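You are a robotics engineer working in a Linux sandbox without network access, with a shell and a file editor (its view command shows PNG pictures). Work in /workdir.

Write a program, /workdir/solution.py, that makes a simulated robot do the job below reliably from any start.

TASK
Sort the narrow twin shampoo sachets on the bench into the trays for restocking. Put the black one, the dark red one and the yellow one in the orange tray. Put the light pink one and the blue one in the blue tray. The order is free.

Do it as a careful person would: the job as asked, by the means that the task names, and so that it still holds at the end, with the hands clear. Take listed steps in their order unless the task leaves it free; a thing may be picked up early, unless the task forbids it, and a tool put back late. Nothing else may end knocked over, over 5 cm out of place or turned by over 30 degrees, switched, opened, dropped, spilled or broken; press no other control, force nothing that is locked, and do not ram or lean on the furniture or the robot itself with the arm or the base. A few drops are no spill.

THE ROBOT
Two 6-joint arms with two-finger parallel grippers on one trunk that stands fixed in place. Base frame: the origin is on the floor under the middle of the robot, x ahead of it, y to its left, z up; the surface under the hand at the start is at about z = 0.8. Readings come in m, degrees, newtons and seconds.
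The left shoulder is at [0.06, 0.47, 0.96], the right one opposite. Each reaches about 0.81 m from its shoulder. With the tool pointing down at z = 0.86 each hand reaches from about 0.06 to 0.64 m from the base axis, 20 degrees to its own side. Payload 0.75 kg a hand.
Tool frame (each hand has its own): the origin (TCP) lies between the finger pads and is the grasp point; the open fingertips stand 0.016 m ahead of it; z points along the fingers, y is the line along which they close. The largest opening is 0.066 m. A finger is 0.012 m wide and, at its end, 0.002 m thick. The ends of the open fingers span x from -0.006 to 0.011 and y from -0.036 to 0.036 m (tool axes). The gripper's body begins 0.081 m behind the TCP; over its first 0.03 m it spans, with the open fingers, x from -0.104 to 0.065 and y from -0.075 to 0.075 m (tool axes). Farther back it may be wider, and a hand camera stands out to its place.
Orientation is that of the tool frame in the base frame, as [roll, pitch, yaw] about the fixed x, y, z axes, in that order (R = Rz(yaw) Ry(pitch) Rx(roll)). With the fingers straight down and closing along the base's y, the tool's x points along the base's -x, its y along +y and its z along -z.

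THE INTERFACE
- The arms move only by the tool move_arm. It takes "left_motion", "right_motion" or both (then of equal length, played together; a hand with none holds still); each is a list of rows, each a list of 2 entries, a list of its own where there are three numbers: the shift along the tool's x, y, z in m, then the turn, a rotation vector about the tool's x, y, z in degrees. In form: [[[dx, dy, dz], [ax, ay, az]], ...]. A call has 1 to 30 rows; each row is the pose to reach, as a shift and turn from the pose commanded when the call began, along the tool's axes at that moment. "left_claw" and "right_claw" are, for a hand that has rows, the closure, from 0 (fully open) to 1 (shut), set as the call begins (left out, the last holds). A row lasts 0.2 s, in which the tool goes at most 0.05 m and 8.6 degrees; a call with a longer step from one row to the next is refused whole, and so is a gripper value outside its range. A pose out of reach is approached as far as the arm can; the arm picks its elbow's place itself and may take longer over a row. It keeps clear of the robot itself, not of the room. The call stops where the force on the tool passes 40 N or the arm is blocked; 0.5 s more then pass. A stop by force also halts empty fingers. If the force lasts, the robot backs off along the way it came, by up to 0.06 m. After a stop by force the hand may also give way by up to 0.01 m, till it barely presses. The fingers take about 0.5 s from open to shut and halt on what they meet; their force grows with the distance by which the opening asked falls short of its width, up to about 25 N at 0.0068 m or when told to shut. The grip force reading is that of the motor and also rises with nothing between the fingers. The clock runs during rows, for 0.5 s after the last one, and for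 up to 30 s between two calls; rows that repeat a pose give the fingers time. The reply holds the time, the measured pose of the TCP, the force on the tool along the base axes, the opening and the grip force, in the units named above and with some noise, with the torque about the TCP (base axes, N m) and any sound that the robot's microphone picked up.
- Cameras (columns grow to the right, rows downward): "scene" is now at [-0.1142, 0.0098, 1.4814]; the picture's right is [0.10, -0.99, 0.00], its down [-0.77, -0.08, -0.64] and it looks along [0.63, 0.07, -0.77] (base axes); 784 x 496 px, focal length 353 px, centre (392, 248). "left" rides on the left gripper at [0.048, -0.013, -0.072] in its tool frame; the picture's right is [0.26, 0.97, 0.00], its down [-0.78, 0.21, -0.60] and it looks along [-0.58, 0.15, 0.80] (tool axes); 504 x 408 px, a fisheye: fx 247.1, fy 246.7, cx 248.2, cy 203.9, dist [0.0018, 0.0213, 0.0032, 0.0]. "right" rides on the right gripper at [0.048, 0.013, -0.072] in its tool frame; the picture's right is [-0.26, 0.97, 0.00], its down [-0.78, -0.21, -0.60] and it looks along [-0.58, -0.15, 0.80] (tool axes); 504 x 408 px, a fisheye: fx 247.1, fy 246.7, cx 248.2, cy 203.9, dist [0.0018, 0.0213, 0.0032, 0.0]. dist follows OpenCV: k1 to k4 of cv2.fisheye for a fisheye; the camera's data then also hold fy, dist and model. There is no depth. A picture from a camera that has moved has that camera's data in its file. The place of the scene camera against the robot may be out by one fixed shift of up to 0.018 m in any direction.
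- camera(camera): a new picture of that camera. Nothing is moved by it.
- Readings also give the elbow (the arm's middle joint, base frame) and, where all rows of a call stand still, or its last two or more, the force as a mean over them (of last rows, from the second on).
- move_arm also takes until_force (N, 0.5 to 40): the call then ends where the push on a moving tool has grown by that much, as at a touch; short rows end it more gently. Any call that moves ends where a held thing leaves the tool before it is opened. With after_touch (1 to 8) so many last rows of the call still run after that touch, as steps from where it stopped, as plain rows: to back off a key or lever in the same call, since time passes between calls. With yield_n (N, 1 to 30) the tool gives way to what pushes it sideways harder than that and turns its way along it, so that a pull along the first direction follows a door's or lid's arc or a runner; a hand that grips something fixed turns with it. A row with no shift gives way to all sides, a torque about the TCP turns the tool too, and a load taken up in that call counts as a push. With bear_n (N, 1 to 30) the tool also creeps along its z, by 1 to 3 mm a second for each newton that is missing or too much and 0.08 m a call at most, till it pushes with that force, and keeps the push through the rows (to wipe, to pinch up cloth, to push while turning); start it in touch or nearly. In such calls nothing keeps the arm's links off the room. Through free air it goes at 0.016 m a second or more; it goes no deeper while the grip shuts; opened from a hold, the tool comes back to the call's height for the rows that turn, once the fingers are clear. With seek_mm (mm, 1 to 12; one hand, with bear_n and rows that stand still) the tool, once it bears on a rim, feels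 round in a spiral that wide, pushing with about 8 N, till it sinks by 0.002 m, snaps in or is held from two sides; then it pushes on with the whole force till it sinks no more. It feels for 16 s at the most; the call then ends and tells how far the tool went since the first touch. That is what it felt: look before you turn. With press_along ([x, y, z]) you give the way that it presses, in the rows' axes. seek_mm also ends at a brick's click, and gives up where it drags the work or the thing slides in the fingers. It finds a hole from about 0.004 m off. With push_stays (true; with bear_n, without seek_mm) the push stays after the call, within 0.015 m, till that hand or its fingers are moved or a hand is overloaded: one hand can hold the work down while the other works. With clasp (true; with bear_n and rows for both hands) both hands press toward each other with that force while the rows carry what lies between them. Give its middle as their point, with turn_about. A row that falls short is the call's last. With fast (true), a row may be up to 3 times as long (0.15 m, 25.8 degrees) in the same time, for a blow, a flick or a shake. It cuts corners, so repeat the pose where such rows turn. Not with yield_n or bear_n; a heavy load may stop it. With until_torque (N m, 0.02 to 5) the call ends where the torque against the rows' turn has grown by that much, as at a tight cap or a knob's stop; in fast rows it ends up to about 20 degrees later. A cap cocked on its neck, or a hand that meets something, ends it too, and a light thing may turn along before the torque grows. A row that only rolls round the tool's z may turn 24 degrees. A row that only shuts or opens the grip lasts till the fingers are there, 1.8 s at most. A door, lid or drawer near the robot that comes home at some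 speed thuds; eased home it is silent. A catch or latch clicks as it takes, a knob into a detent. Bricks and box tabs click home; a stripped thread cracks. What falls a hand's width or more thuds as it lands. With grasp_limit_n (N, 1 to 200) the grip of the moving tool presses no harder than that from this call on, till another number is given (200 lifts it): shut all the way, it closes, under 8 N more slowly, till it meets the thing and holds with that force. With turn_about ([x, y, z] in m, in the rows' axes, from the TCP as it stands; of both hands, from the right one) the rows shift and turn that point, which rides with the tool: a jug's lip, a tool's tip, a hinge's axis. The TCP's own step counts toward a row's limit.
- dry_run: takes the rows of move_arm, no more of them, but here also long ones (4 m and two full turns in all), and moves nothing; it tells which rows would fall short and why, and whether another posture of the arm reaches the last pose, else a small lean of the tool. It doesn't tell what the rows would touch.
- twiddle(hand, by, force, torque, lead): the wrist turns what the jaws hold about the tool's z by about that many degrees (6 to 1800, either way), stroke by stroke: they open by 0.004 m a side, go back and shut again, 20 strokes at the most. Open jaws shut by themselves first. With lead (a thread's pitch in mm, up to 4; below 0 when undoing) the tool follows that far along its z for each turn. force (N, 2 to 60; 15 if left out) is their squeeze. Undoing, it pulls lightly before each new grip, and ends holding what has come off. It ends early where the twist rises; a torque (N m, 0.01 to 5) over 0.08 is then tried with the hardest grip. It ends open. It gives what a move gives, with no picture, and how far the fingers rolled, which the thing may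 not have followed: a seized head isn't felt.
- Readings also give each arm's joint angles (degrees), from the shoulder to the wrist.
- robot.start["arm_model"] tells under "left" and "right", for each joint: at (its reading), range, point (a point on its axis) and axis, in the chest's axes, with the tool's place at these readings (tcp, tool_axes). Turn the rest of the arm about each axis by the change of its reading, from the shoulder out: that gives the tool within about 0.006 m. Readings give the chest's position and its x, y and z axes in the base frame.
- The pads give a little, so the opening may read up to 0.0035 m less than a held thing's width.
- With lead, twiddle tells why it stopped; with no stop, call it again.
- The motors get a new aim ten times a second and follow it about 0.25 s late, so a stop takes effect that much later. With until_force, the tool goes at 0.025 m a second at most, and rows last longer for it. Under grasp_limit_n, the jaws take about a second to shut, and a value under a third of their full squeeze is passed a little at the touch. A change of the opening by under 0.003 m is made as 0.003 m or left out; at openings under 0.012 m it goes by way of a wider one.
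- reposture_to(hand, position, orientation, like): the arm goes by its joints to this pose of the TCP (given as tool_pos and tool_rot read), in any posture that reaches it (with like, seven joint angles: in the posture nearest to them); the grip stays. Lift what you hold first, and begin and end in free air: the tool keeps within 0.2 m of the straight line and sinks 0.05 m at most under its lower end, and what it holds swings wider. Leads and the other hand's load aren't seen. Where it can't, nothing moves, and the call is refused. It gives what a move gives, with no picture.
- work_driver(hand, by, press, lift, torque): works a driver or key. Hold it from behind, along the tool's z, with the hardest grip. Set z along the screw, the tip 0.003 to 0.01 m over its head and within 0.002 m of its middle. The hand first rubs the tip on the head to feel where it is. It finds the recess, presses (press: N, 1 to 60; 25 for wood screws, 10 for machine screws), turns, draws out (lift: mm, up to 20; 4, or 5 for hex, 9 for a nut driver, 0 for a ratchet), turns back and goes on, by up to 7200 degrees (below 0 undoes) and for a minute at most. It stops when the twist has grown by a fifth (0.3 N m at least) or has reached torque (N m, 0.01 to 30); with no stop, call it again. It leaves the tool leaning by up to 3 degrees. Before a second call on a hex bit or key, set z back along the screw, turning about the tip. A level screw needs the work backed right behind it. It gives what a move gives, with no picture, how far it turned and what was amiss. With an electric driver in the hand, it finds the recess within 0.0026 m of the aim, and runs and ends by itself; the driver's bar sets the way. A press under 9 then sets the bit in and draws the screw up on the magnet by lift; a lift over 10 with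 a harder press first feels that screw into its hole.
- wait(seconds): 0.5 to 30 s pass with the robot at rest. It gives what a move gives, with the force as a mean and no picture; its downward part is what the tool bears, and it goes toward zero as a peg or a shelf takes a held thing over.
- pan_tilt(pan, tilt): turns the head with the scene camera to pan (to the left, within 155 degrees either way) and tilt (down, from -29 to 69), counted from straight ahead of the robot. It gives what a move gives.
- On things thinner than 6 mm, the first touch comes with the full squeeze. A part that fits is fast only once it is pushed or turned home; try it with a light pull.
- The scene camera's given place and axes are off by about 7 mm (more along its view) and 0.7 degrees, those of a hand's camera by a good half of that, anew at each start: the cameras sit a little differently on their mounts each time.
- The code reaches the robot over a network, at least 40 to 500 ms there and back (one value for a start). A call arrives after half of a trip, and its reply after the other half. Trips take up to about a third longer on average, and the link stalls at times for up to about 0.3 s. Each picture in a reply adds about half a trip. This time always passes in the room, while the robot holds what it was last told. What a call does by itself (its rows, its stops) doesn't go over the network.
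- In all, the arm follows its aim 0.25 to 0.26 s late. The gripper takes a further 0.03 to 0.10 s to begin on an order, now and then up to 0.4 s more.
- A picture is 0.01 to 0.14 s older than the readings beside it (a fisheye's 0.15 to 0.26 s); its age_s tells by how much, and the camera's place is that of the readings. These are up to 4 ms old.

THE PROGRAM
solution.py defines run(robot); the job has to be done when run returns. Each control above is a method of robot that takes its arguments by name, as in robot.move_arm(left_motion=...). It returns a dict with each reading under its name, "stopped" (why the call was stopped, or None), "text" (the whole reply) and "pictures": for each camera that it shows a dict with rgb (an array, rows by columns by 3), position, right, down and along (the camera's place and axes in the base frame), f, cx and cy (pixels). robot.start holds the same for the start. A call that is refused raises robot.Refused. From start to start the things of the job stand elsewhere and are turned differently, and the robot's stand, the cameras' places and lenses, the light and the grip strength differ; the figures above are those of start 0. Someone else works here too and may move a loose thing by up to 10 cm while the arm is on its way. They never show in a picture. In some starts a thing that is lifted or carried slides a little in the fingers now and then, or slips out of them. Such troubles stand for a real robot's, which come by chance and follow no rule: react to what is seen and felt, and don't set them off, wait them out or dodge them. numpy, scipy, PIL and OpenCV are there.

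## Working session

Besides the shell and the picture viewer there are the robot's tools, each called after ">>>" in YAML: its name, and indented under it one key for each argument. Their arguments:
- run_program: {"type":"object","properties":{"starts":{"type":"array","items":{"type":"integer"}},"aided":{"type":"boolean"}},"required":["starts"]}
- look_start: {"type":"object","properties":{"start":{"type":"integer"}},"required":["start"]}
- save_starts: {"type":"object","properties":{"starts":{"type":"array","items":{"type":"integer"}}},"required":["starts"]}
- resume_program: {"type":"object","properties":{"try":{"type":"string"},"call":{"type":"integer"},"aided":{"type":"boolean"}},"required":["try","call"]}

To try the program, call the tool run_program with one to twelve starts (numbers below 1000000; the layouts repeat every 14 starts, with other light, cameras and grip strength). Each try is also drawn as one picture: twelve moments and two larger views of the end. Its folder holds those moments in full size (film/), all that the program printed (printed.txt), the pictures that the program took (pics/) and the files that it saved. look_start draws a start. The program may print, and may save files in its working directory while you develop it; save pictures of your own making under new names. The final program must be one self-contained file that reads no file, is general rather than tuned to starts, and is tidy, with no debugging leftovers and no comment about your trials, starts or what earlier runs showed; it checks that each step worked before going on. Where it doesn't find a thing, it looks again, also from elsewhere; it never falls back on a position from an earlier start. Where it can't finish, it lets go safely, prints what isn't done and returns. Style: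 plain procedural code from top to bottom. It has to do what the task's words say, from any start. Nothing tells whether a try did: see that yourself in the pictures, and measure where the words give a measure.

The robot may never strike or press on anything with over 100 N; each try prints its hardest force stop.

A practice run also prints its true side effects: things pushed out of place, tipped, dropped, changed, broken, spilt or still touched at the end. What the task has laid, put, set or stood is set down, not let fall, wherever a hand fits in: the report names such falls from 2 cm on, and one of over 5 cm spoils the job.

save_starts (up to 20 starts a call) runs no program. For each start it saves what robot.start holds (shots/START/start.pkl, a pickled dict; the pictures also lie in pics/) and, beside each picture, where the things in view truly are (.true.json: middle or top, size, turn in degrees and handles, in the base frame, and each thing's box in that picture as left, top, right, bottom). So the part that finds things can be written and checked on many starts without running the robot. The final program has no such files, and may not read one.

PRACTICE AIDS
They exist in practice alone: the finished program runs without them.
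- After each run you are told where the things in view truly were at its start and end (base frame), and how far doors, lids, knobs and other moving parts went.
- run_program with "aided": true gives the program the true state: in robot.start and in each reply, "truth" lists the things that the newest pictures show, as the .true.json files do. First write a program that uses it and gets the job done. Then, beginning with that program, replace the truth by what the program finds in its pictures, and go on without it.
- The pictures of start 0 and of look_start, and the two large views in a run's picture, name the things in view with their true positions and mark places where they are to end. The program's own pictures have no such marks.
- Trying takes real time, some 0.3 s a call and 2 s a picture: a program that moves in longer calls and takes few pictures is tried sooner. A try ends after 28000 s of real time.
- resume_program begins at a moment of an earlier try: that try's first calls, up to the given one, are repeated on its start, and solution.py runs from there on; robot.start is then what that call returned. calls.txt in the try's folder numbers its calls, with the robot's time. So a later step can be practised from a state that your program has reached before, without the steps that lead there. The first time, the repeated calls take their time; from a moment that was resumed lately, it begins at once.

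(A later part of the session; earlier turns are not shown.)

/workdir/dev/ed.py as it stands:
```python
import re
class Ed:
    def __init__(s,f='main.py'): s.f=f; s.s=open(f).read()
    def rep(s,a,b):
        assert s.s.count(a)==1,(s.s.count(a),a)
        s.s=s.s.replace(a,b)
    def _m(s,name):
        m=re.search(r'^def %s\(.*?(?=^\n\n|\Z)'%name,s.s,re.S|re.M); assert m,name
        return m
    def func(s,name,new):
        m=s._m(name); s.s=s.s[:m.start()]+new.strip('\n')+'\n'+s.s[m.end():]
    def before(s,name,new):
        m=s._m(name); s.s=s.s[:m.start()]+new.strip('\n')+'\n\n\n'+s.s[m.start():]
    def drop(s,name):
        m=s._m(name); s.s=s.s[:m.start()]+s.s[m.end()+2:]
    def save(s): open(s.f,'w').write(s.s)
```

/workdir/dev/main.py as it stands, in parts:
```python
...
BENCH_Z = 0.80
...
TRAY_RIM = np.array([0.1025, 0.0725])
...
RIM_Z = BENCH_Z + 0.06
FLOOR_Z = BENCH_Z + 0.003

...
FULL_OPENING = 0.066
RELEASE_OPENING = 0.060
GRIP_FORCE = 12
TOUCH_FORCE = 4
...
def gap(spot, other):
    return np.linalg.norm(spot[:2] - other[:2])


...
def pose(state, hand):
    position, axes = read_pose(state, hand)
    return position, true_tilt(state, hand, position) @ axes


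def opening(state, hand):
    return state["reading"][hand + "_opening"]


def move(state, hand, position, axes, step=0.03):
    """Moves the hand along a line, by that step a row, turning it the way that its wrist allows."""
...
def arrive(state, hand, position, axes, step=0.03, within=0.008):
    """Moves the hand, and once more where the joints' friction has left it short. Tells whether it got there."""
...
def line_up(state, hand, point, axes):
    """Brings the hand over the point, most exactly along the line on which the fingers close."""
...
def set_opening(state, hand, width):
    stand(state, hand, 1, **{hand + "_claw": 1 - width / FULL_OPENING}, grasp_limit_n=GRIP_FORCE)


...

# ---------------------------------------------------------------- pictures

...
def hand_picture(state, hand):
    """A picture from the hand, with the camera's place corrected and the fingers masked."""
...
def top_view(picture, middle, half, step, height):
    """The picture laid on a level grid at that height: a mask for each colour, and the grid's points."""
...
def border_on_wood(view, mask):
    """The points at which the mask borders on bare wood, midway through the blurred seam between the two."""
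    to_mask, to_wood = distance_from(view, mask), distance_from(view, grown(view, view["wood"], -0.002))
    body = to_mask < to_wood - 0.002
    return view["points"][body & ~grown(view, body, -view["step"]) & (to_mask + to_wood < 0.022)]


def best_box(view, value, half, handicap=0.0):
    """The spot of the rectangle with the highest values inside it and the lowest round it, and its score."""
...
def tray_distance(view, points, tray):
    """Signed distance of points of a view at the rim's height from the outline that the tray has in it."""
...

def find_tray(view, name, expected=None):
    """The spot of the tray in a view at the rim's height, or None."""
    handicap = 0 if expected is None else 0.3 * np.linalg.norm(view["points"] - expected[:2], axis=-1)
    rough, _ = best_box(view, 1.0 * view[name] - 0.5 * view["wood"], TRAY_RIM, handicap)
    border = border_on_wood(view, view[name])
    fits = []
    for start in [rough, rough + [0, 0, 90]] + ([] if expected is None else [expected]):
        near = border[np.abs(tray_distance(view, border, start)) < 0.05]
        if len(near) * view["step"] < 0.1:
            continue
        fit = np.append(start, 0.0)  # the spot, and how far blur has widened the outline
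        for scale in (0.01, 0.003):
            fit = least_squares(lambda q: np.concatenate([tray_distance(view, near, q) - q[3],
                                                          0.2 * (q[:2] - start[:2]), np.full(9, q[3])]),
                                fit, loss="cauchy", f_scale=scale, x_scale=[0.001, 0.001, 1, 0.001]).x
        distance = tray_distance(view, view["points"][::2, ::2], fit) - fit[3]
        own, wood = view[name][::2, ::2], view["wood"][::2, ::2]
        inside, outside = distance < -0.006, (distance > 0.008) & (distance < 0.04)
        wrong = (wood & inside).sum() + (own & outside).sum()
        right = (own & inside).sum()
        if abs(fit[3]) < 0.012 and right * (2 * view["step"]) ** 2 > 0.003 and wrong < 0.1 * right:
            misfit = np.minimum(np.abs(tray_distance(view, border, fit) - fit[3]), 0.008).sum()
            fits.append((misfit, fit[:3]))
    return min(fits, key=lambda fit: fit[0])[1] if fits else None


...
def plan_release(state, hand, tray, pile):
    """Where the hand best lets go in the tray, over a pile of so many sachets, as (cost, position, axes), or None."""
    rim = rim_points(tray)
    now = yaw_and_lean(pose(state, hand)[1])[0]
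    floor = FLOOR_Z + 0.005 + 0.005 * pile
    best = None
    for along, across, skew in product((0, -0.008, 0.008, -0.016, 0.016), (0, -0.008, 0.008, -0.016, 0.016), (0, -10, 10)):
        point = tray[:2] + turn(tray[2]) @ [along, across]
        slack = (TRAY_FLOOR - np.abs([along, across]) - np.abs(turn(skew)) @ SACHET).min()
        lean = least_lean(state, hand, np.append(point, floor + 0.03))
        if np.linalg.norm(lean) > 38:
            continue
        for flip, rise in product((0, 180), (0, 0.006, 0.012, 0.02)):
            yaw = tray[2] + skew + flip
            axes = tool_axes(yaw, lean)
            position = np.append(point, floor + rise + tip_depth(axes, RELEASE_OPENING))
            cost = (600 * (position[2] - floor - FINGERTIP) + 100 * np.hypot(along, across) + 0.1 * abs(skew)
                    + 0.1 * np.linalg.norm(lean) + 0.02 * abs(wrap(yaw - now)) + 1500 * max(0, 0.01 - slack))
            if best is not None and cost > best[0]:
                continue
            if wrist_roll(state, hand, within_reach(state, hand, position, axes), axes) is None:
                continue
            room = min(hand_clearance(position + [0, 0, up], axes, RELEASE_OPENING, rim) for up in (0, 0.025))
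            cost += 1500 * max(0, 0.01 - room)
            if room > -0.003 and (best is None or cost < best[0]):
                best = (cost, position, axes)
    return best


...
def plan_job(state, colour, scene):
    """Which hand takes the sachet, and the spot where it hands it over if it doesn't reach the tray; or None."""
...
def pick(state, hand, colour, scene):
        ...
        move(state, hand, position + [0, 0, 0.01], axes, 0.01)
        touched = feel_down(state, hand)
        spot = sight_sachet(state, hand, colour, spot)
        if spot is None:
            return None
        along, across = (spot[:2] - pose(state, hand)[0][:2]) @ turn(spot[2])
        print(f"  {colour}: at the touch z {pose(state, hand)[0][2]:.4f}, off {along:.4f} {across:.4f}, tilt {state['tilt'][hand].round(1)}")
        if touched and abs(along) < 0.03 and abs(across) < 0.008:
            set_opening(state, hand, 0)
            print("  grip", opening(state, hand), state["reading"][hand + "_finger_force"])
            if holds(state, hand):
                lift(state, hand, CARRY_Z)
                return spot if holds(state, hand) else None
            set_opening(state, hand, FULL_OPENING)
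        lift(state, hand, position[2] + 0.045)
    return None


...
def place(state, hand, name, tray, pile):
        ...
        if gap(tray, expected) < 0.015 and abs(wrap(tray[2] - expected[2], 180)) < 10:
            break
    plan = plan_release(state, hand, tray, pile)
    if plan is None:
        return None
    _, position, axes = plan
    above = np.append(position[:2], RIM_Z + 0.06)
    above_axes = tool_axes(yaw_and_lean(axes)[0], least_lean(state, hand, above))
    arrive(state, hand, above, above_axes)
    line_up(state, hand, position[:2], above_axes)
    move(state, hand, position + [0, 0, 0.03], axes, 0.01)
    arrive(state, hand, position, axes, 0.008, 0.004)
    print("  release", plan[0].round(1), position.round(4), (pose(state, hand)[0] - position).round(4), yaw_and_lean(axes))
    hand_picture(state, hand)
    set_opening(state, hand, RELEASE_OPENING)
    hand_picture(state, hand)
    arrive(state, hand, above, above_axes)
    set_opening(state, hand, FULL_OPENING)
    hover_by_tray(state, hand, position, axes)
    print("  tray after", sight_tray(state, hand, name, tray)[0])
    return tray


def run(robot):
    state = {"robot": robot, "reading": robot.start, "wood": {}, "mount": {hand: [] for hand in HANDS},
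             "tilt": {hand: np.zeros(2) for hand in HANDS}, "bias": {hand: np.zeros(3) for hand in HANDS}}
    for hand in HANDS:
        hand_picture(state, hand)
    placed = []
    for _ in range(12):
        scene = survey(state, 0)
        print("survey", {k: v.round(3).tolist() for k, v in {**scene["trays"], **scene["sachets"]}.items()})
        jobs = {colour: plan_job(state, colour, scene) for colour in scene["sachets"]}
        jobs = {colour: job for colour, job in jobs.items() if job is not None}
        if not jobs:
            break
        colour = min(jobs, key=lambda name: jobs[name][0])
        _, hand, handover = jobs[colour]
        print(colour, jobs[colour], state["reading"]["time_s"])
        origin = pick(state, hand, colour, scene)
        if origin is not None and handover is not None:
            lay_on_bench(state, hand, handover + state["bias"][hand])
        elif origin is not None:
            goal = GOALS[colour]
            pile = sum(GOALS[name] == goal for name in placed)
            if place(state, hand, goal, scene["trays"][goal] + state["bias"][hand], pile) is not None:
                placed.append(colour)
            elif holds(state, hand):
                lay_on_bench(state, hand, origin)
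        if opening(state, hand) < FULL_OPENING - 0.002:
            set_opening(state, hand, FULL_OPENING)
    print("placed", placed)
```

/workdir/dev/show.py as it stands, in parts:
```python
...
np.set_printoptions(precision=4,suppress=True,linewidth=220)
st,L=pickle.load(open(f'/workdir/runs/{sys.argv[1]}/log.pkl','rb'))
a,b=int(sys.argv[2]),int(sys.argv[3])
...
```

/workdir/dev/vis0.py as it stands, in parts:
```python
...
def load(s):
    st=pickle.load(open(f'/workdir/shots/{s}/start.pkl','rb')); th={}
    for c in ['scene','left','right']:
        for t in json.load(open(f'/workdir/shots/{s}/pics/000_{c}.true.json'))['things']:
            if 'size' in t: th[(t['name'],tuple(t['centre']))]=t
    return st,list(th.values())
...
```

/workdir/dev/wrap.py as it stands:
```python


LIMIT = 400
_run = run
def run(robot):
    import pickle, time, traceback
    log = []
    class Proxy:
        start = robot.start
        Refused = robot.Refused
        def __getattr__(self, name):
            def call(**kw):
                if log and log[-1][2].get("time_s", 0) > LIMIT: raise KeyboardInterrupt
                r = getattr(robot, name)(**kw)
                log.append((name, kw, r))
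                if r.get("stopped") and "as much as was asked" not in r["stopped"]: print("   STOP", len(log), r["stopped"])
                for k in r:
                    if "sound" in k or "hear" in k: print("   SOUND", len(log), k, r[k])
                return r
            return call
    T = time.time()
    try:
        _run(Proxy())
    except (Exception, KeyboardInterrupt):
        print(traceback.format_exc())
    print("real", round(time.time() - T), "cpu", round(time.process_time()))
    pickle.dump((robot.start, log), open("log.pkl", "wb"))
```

View /workdir/runs/008_start0/film.png

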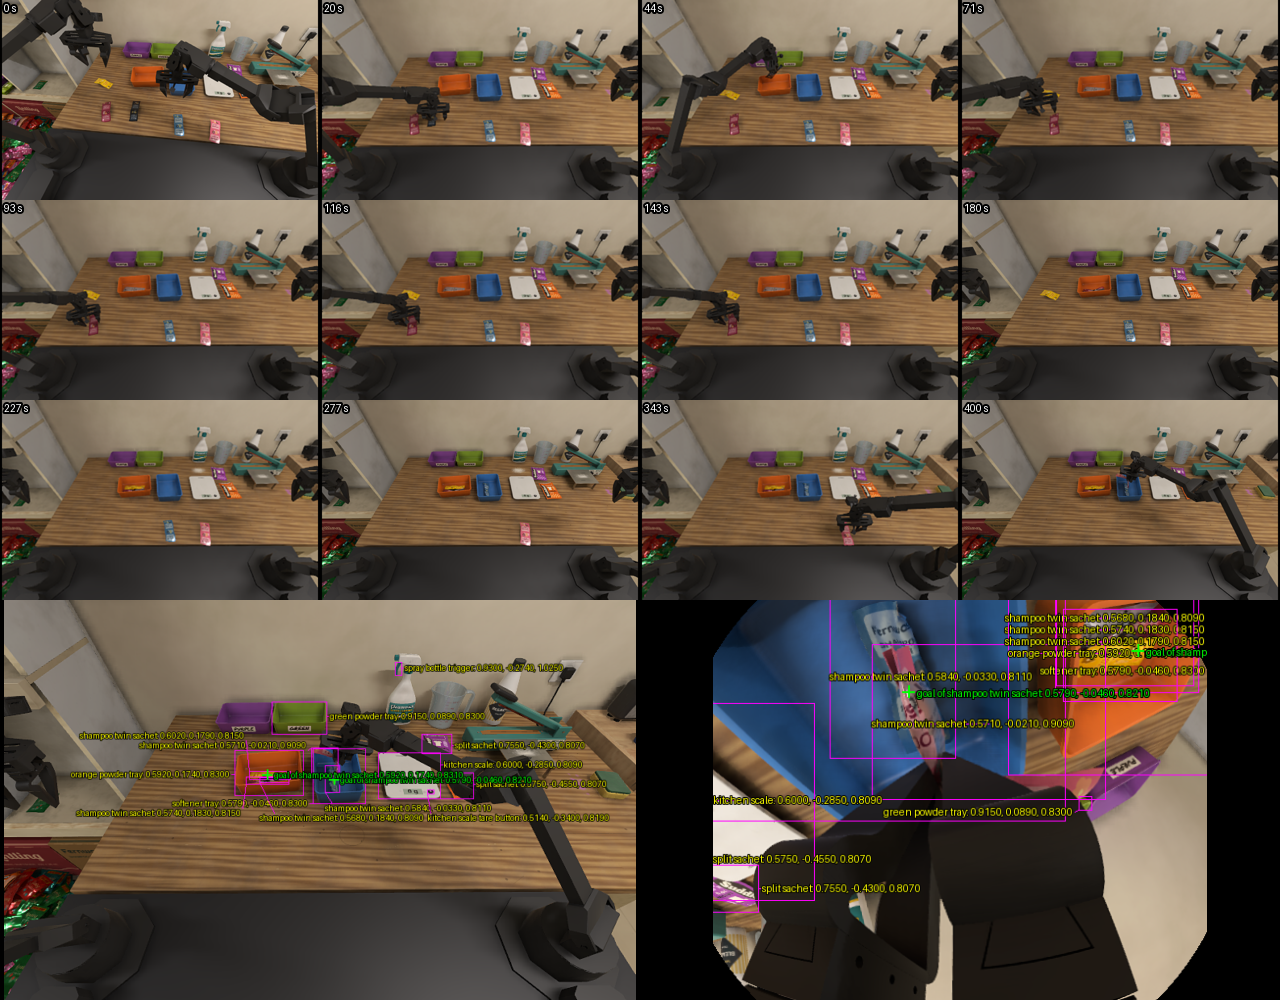

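```bash
cd /workdir/dev; cat > pv.py <<'E'
import sys,pickle,numpy as np,cv2
st,L=pickle.load(open(f'/workdir/runs/{sys.argv[1]}/log.pkl','rb'))
cols=int(sys.argv[2]); sc=float(sys.argv[3]); ims=[]
for i in map(int,sys.argv[4:]):
    n,kw,r=L[i-1]; assert n=='camera',(i,n)
    im=r['pictures'][kw['camera']]['rgb'].copy()
    if im.shape[1]!=504: im=np.ascontiguousarray(im[40:448,140:644])
    cv2.putText(im,str(i),(10,25),0,0.8,(255,255,0),2); ims.append(cv2.resize(im,None,fx=sc,fy=sc,interpolation=cv2.INTER_AREA))
    if 'truth' in r: print(i,[(t['name'][:6],t['centre'],t.get('yaw')) for t in r['truth'] if t['name'][:4] in('oran','soft','sham')])
while len(ims)%cols: ims.append(ims[0]*0)
cv2.imwrite('/workdir/my/a.png',np.vstack([np.hstack(ims[i:i+cols]) for i in range(0,len(ims),cols)])[...,::-1])
E
python3 pv.py 008_start0 4 0.65 9 11 14 16 25 31 33 38 40 45 121 123
```

```text
9 [('shampo', [0.281, -0.04, 0.808], 95.0), ('soften', [0.579, -0.046, 0.83], 3.0), ('shampo', [0.325, 0.374, 0.809], 107.0), ('orange', [0.605, 0.175, 0.83], 97.0), ('shampo', [0.263, -0.227, 0.808], 80.0), ('shampo', [0.346, 0.211, 0.809], 93.0), ('shampo', [0.546, 0.472, 0.808], -23.0)]
11 [('shampo', [0.281, -0.04, 0.808], 95.0), ('soften', [0.579, -0.046, 0.83], 3.0), ('shampo', [0.325, 0.374, 0.809], 107.0), ('orange', [0.605, 0.175, 0.83], 97.0), ('shampo', [0.263, -0.227, 0.808], 80.0), ('shampo', [0.366, 0.26, 0.809], 95.0), ('shampo', [0.546, 0.472, 0.808], -23.0)]
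14 [('shampo', [0.281, -0.04, 0.808], 95.0), ('soften', [0.579, -0.046, 0.83], 3.0), ('shampo', [0.325, 0.374, 0.809], 107.0), ('orange', [0.605, 0.175, 0.83], 97.0), ('shampo', [0.263, -0.227, 0.808], 80.0), ('shampo', [0.376, 0.282, 0.809], 95.0), ('shampo', [0.546, 0.472, 0.808], -23.0)]
16 [('shampo', [0.281, -0.04, 0.808], 95.0), ('soften', [0.579, -0.046, 0.83], 3.0), ('shampo', [0.325, 0.374, 0.809], 107.0), ('orange', [0.605, 0.175, 0.83], 97.0), ('shampo', [0.263, -0.227, 0.808], 80.0), ('shampo', [0.376, 0.282, 0.809], 95.0), ('shampo', [0.546, 0.472, 0.808], -23.0)]
25 [('shampo', [0.281, -0.04, 0.808], 95.0), ('soften', [0.579, -0.046, 0.83], 3.0), ('shampo', [0.325, 0.374, 0.809], 107.0), ('orange', [0.605, 0.175, 0.83], 97.0), ('shampo', [0.263, -0.227, 0.808], 80.0), ('shampo', [0.376, 0.282, 0.809], 95.0), ('shampo', [0.546, 0.472, 0.808], -23.0)]
31 [('shampo', [0.281, -0.04, 0.808], 95.0), ('soften', [0.579, -0.046, 0.83], 3.0), ('shampo', [0.325, 0.374, 0.809], 107.0), ('orange', [0.605, 0.175, 0.83], 97.0), ('shampo', [0.263, -0.227, 0.808], 80.0), ('shampo', [0.587, 0.161, 0.938], None), ('shampo', [0.546, 0.472, 0.808], -23.0)]
33 [('shampo', [0.281, -0.04, 0.808], 95.0), ('soften', [0.579, -0.046, 0.83], 3.0), ('shampo', [0.325, 0.374, 0.809], 107.0), ('orange', [0.605, 0.175, 0.83], 97.0), ('shampo', [0.263, -0.227, 0.808], 80.0), ('shampo', [0.562, 0.172, 0.927], None), ('shampo', [0.546, 0.472, 0.808], -23.0)]
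38 [('shampo', [0.281, -0.04, 0.808], 95.0), ('soften', [0.579, -0.046, 0.83], 3.0), ('shampo', [0.325, 0.374, 0.809], 107.0), ('orange', [0.605, 0.175, 0.83], 97.0), ('shampo', [0.263, -0.227, 0.808], 80.0), ('shampo', [0.609, 0.192, 0.812], None), ('shampo', [0.546, 0.472, 0.808], -23.0)]
40 [('shampo', [0.281, -0.04, 0.808], 95.0), ('soften', [0.579, -0.046, 0.83], 3.0), ('shampo', [0.325, 0.374, 0.809], 107.0), ('orange', [0.593, 0.175, 0.83], 96.0), ('shampo', [0.263, -0.227, 0.808], 80.0), ('shampo', [0.586, 0.184, 0.816], None), ('shampo', [0.546, 0.472, 0.808], -23.0)]
45 [('shampo', [0.281, -0.04, 0.808], 95.0), ('soften', [0.579, -0.046, 0.83], 3.0), ('shampo', [0.325, 0.374, 0.809], 107.0), ('orange', [0.593, 0.175, 0.83], 96.0), ('shampo', [0.263, -0.227, 0.808], 80.0), ('shampo', [0.587, 0.184, 0.809], None), ('shampo', [0.546, 0.472, 0.808], -23.0)]
121 [('shampo', [0.281, -0.04, 0.808], 95.0), ('soften', [0.579, -0.046, 0.83], 3.0), ('shampo', [0.593, 0.184, 0.818], None), ('orange', [0.593, 0.175, 0.83], 96.0), ('shampo', [0.263, -0.227, 0.808], 80.0), ('shampo', [0.59, 0.185, 0.809], None), ('shampo', [0.546, 0.472, 0.808], -23.0)]
123 [('shampo', [0.281, -0.04, 0.808], 95.0), ('soften', [0.579, -0.046, 0.83], 3.0), ('shampo', [0.575, 0.185, 0.817], None), ('orange', [0.593, 0.175, 0.83], 96.0), ('shampo', [0.263, -0.227, 0.808], 80.0), ('shampo', [0.569, 0.184, 0.809], None), ('shampo', [0.546, 0.472, 0.808], -23.0)]
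```

View /workdir/my/a.png

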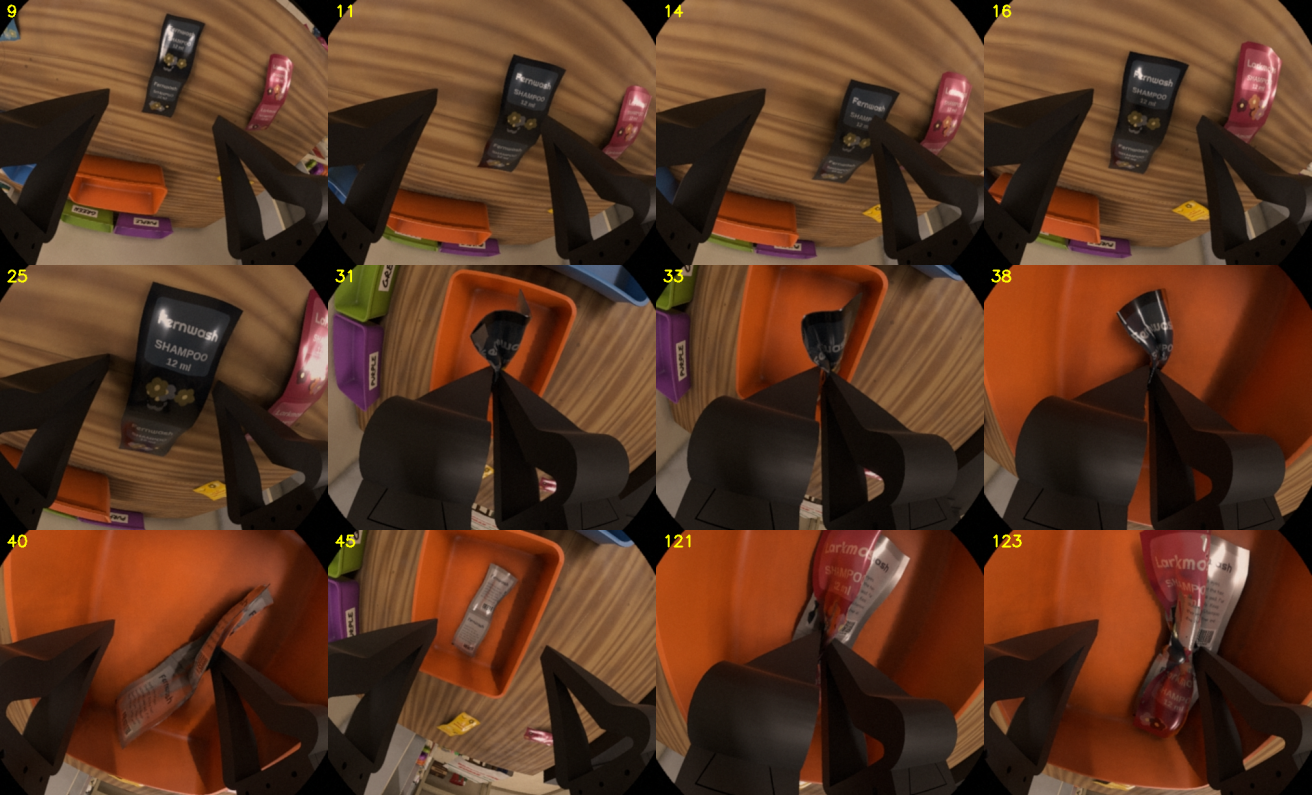

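```bash
cd /workdir/dev; python3 - <<'E'
from ed import Ed
e=Ed()
e.rep("FLOOR_Z = BENCH_Z + 0.003","FLOOR_Z = BENCH_Z + 0.005")
e.rep("RELEASE_OPENING = 0.060\nGRIP_FORCE = 12","RELEASE_OPENING = 0.054\nGRIP_FORCE = 15")
e.rep("floor = FLOOR_Z + 0.005 + 0.005 * pile","floor = FLOOR_Z + 0.010 + 0.007 * pile")
e.before('holds','''
def pinch(state, hand):
    """Shuts the fingers, easing their tips off the surface as far as they stick on it."""
    ease = np.clip(state["reading"][hand + "_wrist_force"][2] / 2000, 0.003, 0.007)
    for rise in (ease, 0.003, 0.003):
        position, axes = pose(state, hand)
        move(state, hand, position + [0, 0, rise], axes)
        set_opening(state, hand, 0)
        print("    pinch", round(rise, 4), (pose(state, hand)[0] - position).round(4), opening(state, hand), state["reading"][hand + "_finger_force"])
        if opening(state, hand) < 0.008:
            return
''')
e.rep('''            set_opening(state, hand, 0)
            print("  grip", opening(state, hand), state["reading"][hand + "_finger_force"])
''','''            pinch(state, hand)
''')
e.func('find_tray','''
def fit_tray(view, name, start):
    """Fits the tray's outline to a view at the rim's height, from a rough spot. Gives (misfit, spot), or None."""
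    border = border_on_wood(view, view[name])
    near = border[np.abs(tray_distance(view, border, start)) < 0.05]
    if len(near) * view["step"] < 0.1:
        return None
    fit = np.append(start, 0.0)  # the spot, and how far blur has widened the outline
    for scale in (0.01, 0.003):
        fit = least_squares(lambda q: np.concatenate([tray_distance(view, near, q) - q[3],
                                                      0.2 * (q[:2] - start[:2]), np.full(9, q[3])]),
                            fit, loss="cauchy", f_scale=scale, x_scale=[0.001, 0.001, 1, 0.001]).x
    distance = tray_distance(view, view["points"][::2, ::2], fit) - fit[3]
    own, wood = view[name][::2, ::2], view["wood"][::2, ::2]
    inside, outside = distance < -0.006, (distance > 0.008) & (distance < 0.04)
    right, wrong = (own & inside).sum(), (wood & inside).sum() + (own & outside).sum()
    if abs(fit[3]) > 0.012 or right * (2 * view["step"]) ** 2 < 0.003 or wrong > 0.1 * right:
        return None
    return np.minimum(np.abs(tray_distance(view, border, fit) - fit[3]), 0.008).sum(), fit[:3]


def find_tray(view, name, expected=None):
    """The spot of the tray in a view at the rim's height, or None."""
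    handicap = 0 if expected is None else 0.3 * np.linalg.norm(view["points"] - expected[:2], axis=-1)
    rough, _ = best_box(view, 1.0 * view[name] - 0.5 * view["wood"], TRAY_RIM, handicap)
    starts = [rough, rough + [0, 0, 90]] + ([] if expected is None else [expected])
    fits = [fit for start in starts if (fit := fit_tray(view, name, start)) is not None]
    return min(fits, key=lambda fit: fit[0])[1] if fits else None
''')
e.rep('''    arrive(state, hand, above, above_axes)
    line_up(state, hand, position[:2], above_axes)
''','''    arrive(state, hand, above, above_axes)
    close = fit_tray(top_view(hand_picture(state, hand), tray, 0.2, 0.002, RIM_Z), name, tray)
    print("  close", None if close is None else close[1].round(4))
    if close is not None and gap(close[1], tray) < 0.015:
        tray = close[1]
        _, position, axes = plan_release(state, hand, tray, pile) or plan
    line_up(state, hand, position[:2], above_axes)
''')
e.rep('''        jobs = {colour: plan_job(state, colour, scene) for colour in scene["sachets"]}
''','''        jobs = {colour: plan_job(state, colour, scene) for colour in scene["sachets"] if colour not in placed}
''')
e.save()
w=Ed('wrap.py'); w.rep('LIMIT = 400','LIMIT = 520'); w.save()
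E
cat main.py wrap.py > ../solution.py
```

```text
(no output)
```

>>> run_program:
  starts: [2,6,7,1]
  aided: true

```text
start 2: the program ran to its end; ended at 331 s after 240 calls; force stops 0; side effects: none; picture: runs/009_start2/film.png
truly, at the start (base frame, m): shampoo twin sachet middle [0.309, -0.113, 0.808], turned 135.0 degrees; softener tray middle [0.661, -0.132, 0.83], turned 171.0 degrees; shampoo twin sachet middle [0.378, 0.204, 0.809], turned -42.0 degrees; orange powder tray middle [0.604, 0.111, 0.83], turned 90.0 degrees; shampoo twin sachet middle [0.433, -0.256, 0.808], turned 56.0 degrees; shampoo twin sachet middle [0.45, -0.111, 0.809], turned 3.0 degrees; shampoo twin sachet middle [0.555, 0.411, 0.808], turned 68.0 degrees; left bench drawer middle [0.457, 0.213, 0.664], slid to 0.0 (shut 0.0, open 0.33); middle bench drawer middle [0.457, -0.28, 0.664], slid to -0.0 (shut 0.0, open 0.33)
truly, at the end (base frame, m): shampoo twin sachet middle [0.666, -0.116, 0.808]; softener tray middle [0.664, -0.132, 0.83], turned 171.0 degrees; shampoo twin sachet middle [0.607, 0.129, 0.813]; orange powder tray middle [0.603, 0.112, 0.83], turned 90.0 degrees; shampoo twin sachet middle [0.684, -0.109, 0.814]; shampoo twin sachet middle [0.6, 0.117, 0.819]; shampoo twin sachet middle [0.603, 0.14, 0.813]
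truly, parts that move: left bench drawer slides from 0 (shut) to 330 (open) mm: 0 at the start, 0 to 0 on the way, 0 at the end; middle bench drawer slides from 0 (shut) to 330 (open) mm: -0 at the start, -0 to -0 on the way, -0 at the end; kitchen scale tare button slides from 0 (shut) to 2 (open) mm: -0 at the start, -0 to -0 on the way, -0 at the end; spray bottle trigger turns from 0 (shut) to 20 (open) degrees: -0 at the start, -0 to -0 on the way, -0 at the end
1, 0.099, 89.992], 'blue tray': [0.705, -0.158, 170.399], 'black': [0.477, -0.131, 94.414], 'blue': [0.326, -0.136, 43.818], 'light pink': [0.453, -0.283, 145.361]}
blue (np.float64(34.95684322151124), 'right', None) 116.4
  blue: at the touch z 0.8160, off -0.0160 -0.0008, tilt [-2.8  3.5]
    pinch 0.0044 [-0.0005 -0.0013  0.0001] 0.0019 16.1
  tray [ 6.515000e-01 -1.301000e-01  1.705865e+02]
  tray [ 6.509000e-01 -1.301000e-01  1.710529e+02]
  close [ 6.510000e-01 -1.299000e-01  1.707298e+02]
  release 9.2 [ 0.6444 -0.1207  0.8401] [ 0.0002 -0.0022 -0.0031] (np.float64(170.72983733943107), array([22.74884472, 13.60089352]))
  tray after [ 6.43419168e-01 -1.27383853e-01  1.70141587e+02]
survey {'orange tray': [0.641, 0.099, 90.011], 'blue tray': [0.707, -0.158, 170.456], 'black': [0.477, -0.131, 94.544], 'light pink': [0.453, -0.283, 145.373]}
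light pink (np.float64(17.876685019147953), 'right', None) 173.4
  light pink: at the touch z 0.8160, off -0.0090 0.0032, tilt [-0.8  4.4]
    pinch 0.0062 [-0.0004 -0.0005  0.0002] 0.0019 15.4
  tray [ 6.595000e-01 -1.239000e-01  1.716392e+02]
  tray [ 6.578000e-01 -1.239000e-01  1.719077e+02]
  close [ 6.574000e-01 -1.268000e-01  1.706073e+02]
  release 10.3 [ 0.6508 -0.1176  0.8481] [ 0.0006 -0.0025 -0.0015] (np.float64(170.6072628329196), array([26.6057995, 15.8735583]))
  tray after [ 6.50236390e-01 -1.21949714e-01  1.70974398e+02]
survey {'orange tray': [0.641, 0.099, 90.042], 'blue tray': [0.707, -0.159, 170.449], 'black': [0.477, -0.13, 94.881]}
black (np.float64(68.18035421541828), 'right', array([3.30000000e-01, 3.00000000e-02, 6.16357439e+01])) 225.7
  black: at the touch z 0.8162, off -0.0034 0.0031, tilt [-0.8  4.4]
    pinch 0.0046 [-0.0008 -0.0011  0.0003] 0.0019 13.1
survey {'orange tray': [0.642, 0.099, 90.186], 'blue tray': [0.711, -0.159, 170.573], 'black': [0.368, 0.042, 57.993]}
black (np.float64(18.006781599646715), 'left', None) 278.3
  black: at the touch z 0.8165, off -0.0009 0.0029, tilt [ 0.2 -5.3]
    pinch 0.0045 [-0.0004  0.0016  0.0006] 0.0019 13.4
  tray [ 0.5995  0.1006 90.1879]
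  tray [ 0.5993  0.1011 90.3998]
  close [ 0.6005  0.1035 90.2876]
  release 7.7 [0.6005 0.1035 0.8542] [0.0005 0.0011 0.0009] (np.float64(-89.71236976098929), array([ 17.92809528, -12.15260125]))
  tray after [ 0.59964226  0.10164608 90.42575669]
survey {'orange tray': [0.642, 0.099, 90.356], 'blue tray': [0.711, -0.159, 170.557]}
placed ['yellow', 'dark red', 'blue', 'light pink', 'black']
real 872 cpu 34

start 6: the program ran to its end; ended at 331 s after 196 calls; force stops 0; side effects: none; picture: runs/009_start6/film.png
truly, at the start (base frame, m): shampoo twin sachet middle [0.289, -0.119, 0.808], turned 53.0 degrees; softener tray middle [0.66, -0.076, 0.83], turned 14.0 degrees; shampoo twin sachet middle [0.286, 0.233, 0.809], turned -152.0 degrees; orange powder tray middle [0.618, 0.123, 0.83], turned 176.0 degrees; shampoo twin sachet middle [0.393, -0.307, 0.808], turned 63.0 degrees; shampoo twin sachet middle [0.411, 0.105, 0.809], turned 22.0 degrees; shampoo twin sachet middle [0.465, 0.357, 0.808], turned 103.0 degrees; left bench drawer middle [0.407, 0.263, 0.664], slid to 0.0 (shut 0.0, open 0.33); middle bench drawer middle [0.407, -0.23, 0.664], slid to -0.0 (shut 0.0, open 0.33)
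truly, at the end (base frame, m): shampoo twin sachet middle [0.675, -0.062, 0.814]; softener tray middle [0.66, -0.076, 0.83], turned 14.0 degrees; shampoo twin sachet middle [0.6, 0.133, 0.814]; orange powder tray middle [0.618, 0.123, 0.83], turned 176.0 degrees; shampoo twin sachet middle [0.654, -0.066, 0.808]; shampoo twin sachet middle [0.637, 0.124, 0.816]; shampoo twin sachet middle [0.601, 0.141, 0.822]; kitchen scale tare button middle [0.514, -0.39, 0.819], slid to -0.0 (shut 0.0, open 0.002)
truly, parts that move: left bench drawer slides from 0 (shut) to 330 (open) mm: 0 at the start, 0 to 0 on the way, 0 at the end; middle bench drawer slides from 0 (shut) to 330 (open) mm: -0 at the start, -0 to -0 on the way, -0 at the end; kitchen scale tare button slides from 0 (shut) to 2 (open) mm: -0 at the start, -0 to -0 on the way, -0 at the end; right bench drawer slides from 0 (shut) to 330 (open) mm: 0 at the start, 0 to 0 on the way, 0 at the end; spray bottle trigger turns from 0 (shut) to 20 (open) degrees: -0 at the start, -0 to -0 on the way, -0 at the end
 [6.129000e-01 1.165000e-01 1.759317e+02]
  release 6.5 [0.6129 0.1165 0.8445] [ 0.0006  0.0002 -0.0005] (np.float64(175.9316988714645), array([ 19.35839587, -12.37686336]))
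  tray after [ 0.60774002  0.12120824 -2.84653806]
survey {'orange tray': [0.632, 0.12, 175.631], 'blue tray': [0.674, -0.082, 14.651], 'dark red': [0.874, 0.255, 89.013], 'black': [0.417, 0.105, 113.084], 'blue': [0.289, -0.124, 144.173], 'light pink': [0.392, -0.313, 153.797]}
black (np.float64(10.800984138400407), 'left', None) 133.9
  black: at the touch z 0.8164, off 0.0002 0.0034, tilt [-0.6 -3.8]
    pinch 0.0053 [-0.0016 -0.0014 -0.0003] 0.0019 16.9
  tray [ 0.6099  0.1243 -2.8748]
  tray [6.110000e-01 1.253000e-01 1.774789e+02]
  close [6.10600e-01 1.20100e-01 1.75268e+02]
  release 5.8 [0.6106 0.1201 0.8494] [ 0.0014 -0.0019  0.0026] (np.float64(165.26803228605374), array([ 17.43771153, -11.07957218]))
  tray after [6.02830701e-01 1.28278921e-01 1.76678191e+02]
survey {'orange tray': [0.632, 0.12, 175.675], 'blue tray': [0.674, -0.081, 14.667], 'dark red': [0.874, 0.257, 89.688], 'blue': [0.289, -0.124, 144.153], 'light pink': [0.392, -0.313, 153.964]}
light pink (np.float64(46.21184040694463), 'right', None) 196.4
  light pink: at the touch z 0.8175, off -0.0052 0.0041, tilt [-1.7 -1. ]
    pinch 0.005 [-0.0017 -0.0011 -0.0008] 0.0019 17.1
  tray [ 0.6603 -0.082  12.7023]
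  close [ 0.6593 -0.0804 14.6591]
  release 17.1 [ 0.6515 -0.0824  0.8457] [-0.0001 -0.0011 -0.0015] (np.float64(4.659099350540152), array([30.26756717, 19.84001544]))
  tray after [ 0.65595846 -0.07849542 13.43600327]
survey {'orange tray': [0.632, 0.119, 175.624], 'blue tray': [0.674, -0.082, 14.682], 'dark red': [0.874, 0.262, 89.483], 'blue': [0.289, -0.124, 144.242], 'light pink': [0.774, -0.463, 170.655]}
blue (np.float64(31.514359012081155), 'right', None) 265.5
  blue: at the touch z 0.8169, off -0.0077 0.0052, tilt [-0.3 -1.1]
    pinch 0.0042 [-0.0007 -0.0013  0.0015] 0.0019 17.1
  tray [ 6.662000e-01 -7.850000e-02  1.933455e+02]
  close [ 6.698000e-01 -7.630000e-02  1.944787e+02]
  release 23.4 [ 0.6584 -0.0958  0.8641] [-0.0013  0.0001  0.0012] (np.float64(-165.5213465675317), array([31.61344369, 19.78032352]))
  tray after [ 0.66383454 -0.07906388 13.53185739]
survey {'orange tray': [0.632, 0.12, 176.046], 'blue tray': [0.674, -0.082, 14.797], 'dark red': [0.874, 0.26, 89.336], 'light pink': [0.775, -0.462, 170.611]}
placed ['yellow', 'dark red', 'black', 'light pink', 'blue']
real 2840 cpu 29

start 7: the program ran to its end; ended at 362 s after 265 calls; force stops 0; side effects: none; picture: runs/009_start7/film.png
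truly, at the start (base frame, m): shampoo twin sachet middle [0.418, -0.375, 0.808], turned -164.0 degrees; softener tray middle [0.596, -0.349, 0.83], turned -7.0 degrees; shampoo twin sachet middle [0.351, 0.157, 0.809], turned -7.0 degrees; orange powder tray middle [0.561, -0.107, 0.83], turned 165.0 degrees; shampoo twin sachet middle [0.294, -0.345, 0.808], turned -102.0 degrees; shampoo twin sachet middle [0.251, -0.087, 0.809], turned -147.0 degrees; shampoo twin sachet middle [0.554, 0.139, 0.808], turned 58.0 degrees
truly, at the end (base frame, m): shampoo twin sachet middle [0.603, -0.36, 0.813]; softener tray middle [0.596, -0.349, 0.83], turned -7.0 degrees; shampoo twin sachet middle [0.561, -0.112, 0.813]; orange powder tray middle [0.561, -0.107, 0.83], turned 165.0 degrees; shampoo twin sachet middle [0.6, -0.336, 0.809]; shampoo twin sachet middle [0.574, -0.11, 0.808]; shampoo twin sachet middle [0.548, -0.103, 0.82]
truly, parts that move: kitchen scale tare button slides from 0 (shut) to 2 (open) mm: -0 at the start, -0 to -0 on the way, -0 at the end; middle bench drawer slides from 0 (shut) to 330 (open) mm: -0 at the start, -0 to -0 on the way, -0 at the end; spray bottle trigger turns from 0 (shut) to 20 (open) degrees: -0 at the start, -0 to -0 on the way, -0 at the end
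73.79], 'yellow': [0.547, 0.148, 150.365], 'dark red': [0.343, 0.162, 83.571], 'black': [0.159, -0.571, 89.788], 'light pink': [0.765, -0.653, 171.362]}
dark red (np.float64(59.46452349224812), 'left', array([ 3.00000000e-01, -3.00000000e-02, -6.43679321e+01])) 173.3
  dark red: at the touch z 0.8164, off 0.0007 0.0017, tilt [-2.1  0.4]
    pinch 0.0044 [-0.0009  0.0002 -0.0006] 0.0019 16.8
survey {'orange tray': [0.561, -0.105, 165.526], 'blue tray': [0.598, -0.35, 173.406], 'yellow': [0.547, 0.149, 150.19], 'dark red': [0.316, -0.015, 122.446], 'black': [0.159, -0.569, 89.811], 'light pink': [0.319, -0.017, 123.352]}
dark red (np.float64(9.320760518359323), 'right', None) 218.8
  dark red: at the touch z 0.8168, off -0.0027 0.0055, tilt [-2.1  4.4]
    pinch 0.0034 [ 0.0003 -0.0014 -0.0002] 0.0019 16.9
  tray [ 5.581000e-01 -9.180000e-02  1.652908e+02]
  close [ 5.578000e-01 -9.280000e-02  1.648656e+02]
  release 4.1 [ 0.5578 -0.0928  0.8428] [ 0.0002 -0.0009 -0.0026] (np.float64(164.86556777062066), array([8.63726742, 6.54156747]))
  tray after [ 5.56752832e-01 -9.23128308e-02  1.64901169e+02]
survey {'orange tray': [0.561, -0.104, 165.458], 'blue tray': [0.598, -0.349, 173.193], 'yellow': [0.547, 0.148, 150.056], 'dark red': [0.861, 0.057, 90.119], 'black': [0.159, -0.569, 89.49], 'light pink': [0.765, -0.653, 171.325]}
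yellow (np.float64(65.7537240760699), 'left', array([ 3.00000000e-01, -3.00000000e-02, -6.43679321e+01])) 267.8
  yellow: at the touch z 0.8175, off 0.0053 0.0014, tilt [ 0.3 -0.1]
    pinch 0.005 [-0.0006  0.0006 -0.0005] 0.0019 16.9
survey {'orange tray': [0.561, -0.104, 165.51], 'blue tray': [0.598, -0.35, 173.732], 'yellow': [0.285, -0.038, 100.39], 'dark red': [0.86, 0.053, 90.395], 'light pink': [0.765, -0.653, 171.354]}
yellow (np.float64(9.22564206767629), 'right', None) 313.4
  yellow: at the touch z 0.8165, off -0.0023 0.0001, tilt [-3.9  3.5]
    pinch 0.0052 [-0.0002  0.0001 -0.0001] 0.0019 17.2
  tray [ 5.596000e-01 -9.720000e-02  1.649861e+02]
  close [ 5.592000e-01 -9.710000e-02  1.651367e+02]
  release 3.3 [ 0.5494 -0.1028  0.8476] [-0.001  -0.0011 -0.0009] (np.float64(-14.863331286079063), array([4.60564783, 3.45381637]))
  tray after [ 5.57908927e-01 -9.76699618e-02  1.64625739e+02]
survey {'orange tray': [0.561, -0.104, 165.563], 'blue tray': [0.598, -0.349, 173.406], 'dark red': [0.86, 0.082, 90.415], 'light pink': [0.765, -0.653, 171.463]}
placed ['light pink', 'black', 'blue', 'dark red', 'yellow']
real 821 cpu 42

start 1: the program ran to its end; ended at 374 s after 260 calls; force stops 1, the hardest at 40 N; side effects: none; picture: runs/009_start1/film.png
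truly, at the start (base frame, m): shampoo twin sachet middle [0.324, -0.086, 0.808], turned -175.0 degrees; softener tray middle [0.482, -0.081, 0.83], turned -85.0 degrees; shampoo twin sachet middle [0.282, 0.221, 0.809], turned 35.0 degrees; orange powder tray middle [0.606, 0.166, 0.83], turned -73.0 degrees; shampoo twin sachet middle [0.368, -0.306, 0.808], turned 118.0 degrees; shampoo twin sachet middle [0.288, 0.065, 0.809], turned -150.0 degrees; shampoo twin sachet middle [0.4, 0.375, 0.808], turned 115.0 degrees; kitchen scale tare button middle [0.514, -0.39, 0.819], slid to -0.0 (shut 0.0, open 0.002); kitchen scale middle [0.6, -0.335, 0.809], turned -90.0 degrees
truly, at the end (base frame, m): shampoo twin sachet middle [0.472, -0.086, 0.818]; softener tray middle [0.477, -0.083, 0.83], turned -87.0 degrees; shampoo twin sachet middle [0.608, 0.163, 0.815]; orange powder tray middle [0.606, 0.166, 0.83], turned -73.0 degrees; shampoo twin sachet middle [0.475, -0.082, 0.808]; shampoo twin sachet middle [0.604, 0.174, 0.823]; shampoo twin sachet middle [0.603, 0.168, 0.808]
truly, parts that move: kitchen scale tare button slides from 0 (shut) to 2 (open) mm: -0 at the start, -0 to -0 on the way, -0 at the end; right bench drawer slides from 0 (shut) to 330 (open) mm: 0 at the start, 0 to 0 on the way, 0 at the end
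02 27.1
  tray [ 0.4687 -0.1126 91.3168]
  tray [ 0.4698 -0.111  90.7881]
  close [ 0.474  -0.1002 89.6712]
  release 0.0 [ 0.474  -0.1002  0.838 ] [ 0.      0.0011 -0.0004] (np.float64(-90.32879805659257), array([0., 0.]))
  tray after [ 0.46623784 -0.11405336 93.09601341]
survey {'orange tray': [0.637, 0.189, 107.48], 'blue tray': [0.504, -0.064, 93.295], 'yellow': [0.419, 0.398, 25.539], 'dark red': [0.302, 0.244, 124.982], 'black': [0.308, 0.086, 120.321]}
yellow (np.float64(10.454045092816955), 'left', None) 195.9
  yellow: at the touch z 0.8162, off 0.0018 0.0036, tilt [-0.8 -0.8]
    pinch 0.0048 [-0.0012  0.0002  0.0001] 0.002 16.4
  tray [  0.603    0.1631 109.6785]
  close [  0.6039   0.1642 110.1126]
  release 3.9 [0.6039 0.1642 0.8356] [ 0.0012  0.0006 -0.0004] (np.float64(-69.8873872445744), array([10.21429322, -5.74345229]))
  tray after [  0.60299774   0.16442668 109.57957998]
survey {'orange tray': [0.637, 0.189, 107.482], 'blue tray': [0.504, -0.065, 93.301], 'dark red': [0.302, 0.244, 124.757], 'black': [0.307, 0.086, 120.189]}
dark red (np.float64(8.79569708379728), 'left', None) 254.6
  dark red: at the touch z 0.8167, off 0.0024 0.0012, tilt [-2.1  0.2]
    pinch 0.0058 [-0.0014  0.0016  0.0002] 0.002 16.3
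  tray [  0.6025   0.1701 110.263 ]
  close [  0.5985   0.1738 109.7343]
  release 3.3 [0.5985 0.1738 0.8413] [-0.0006  0.0013  0.0002] (np.float64(109.73432210316807), array([ 7.08070492, -3.89503836]))
  tray after [  0.60151005   0.17139633 109.86267371]
survey {'orange tray': [0.637, 0.189, 107.492], 'blue tray': [0.504, -0.064, 93.291], 'dark red': [0.899, 0.302, 89.982], 'black': [0.307, 0.086, 120.538]}
black (np.float64(7.838247320011611), 'left', None) 309.2
  black: at the touch z 0.8169, off 0.0019 0.0018, tilt [-2.1  0.2]
    pinch 0.005 [-0.001   0.0003  0.0002] 0.002 16.2
  tray [  0.6027   0.1705 110.0368]
  close [  0.5983   0.1744 109.5243]
  release 3.4 [0.5983 0.1744 0.8484] [0.0003 0.0016 0.0015] (np.float64(109.52426270263761), array([ 7.25546276, -3.98428756]))
   STOP 254 stopped in row 1 (left hand): the force on the tool passed its limit at 40 N (the readings are from after the stop); the commanded pose is now the measured one
  tray after [  0.60147108   0.17184085 109.87604958]
survey {'orange tray': [0.637, 0.189, 107.492], 'blue tray': [0.504, -0.064, 93.332], 'dark red': [0.899, 0.285, 90.189], 'black': [0.714, -0.696, 39.426]}
placed ['light pink', 'blue', 'yellow', 'dark red', 'black']
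real 824 cpu 37
```

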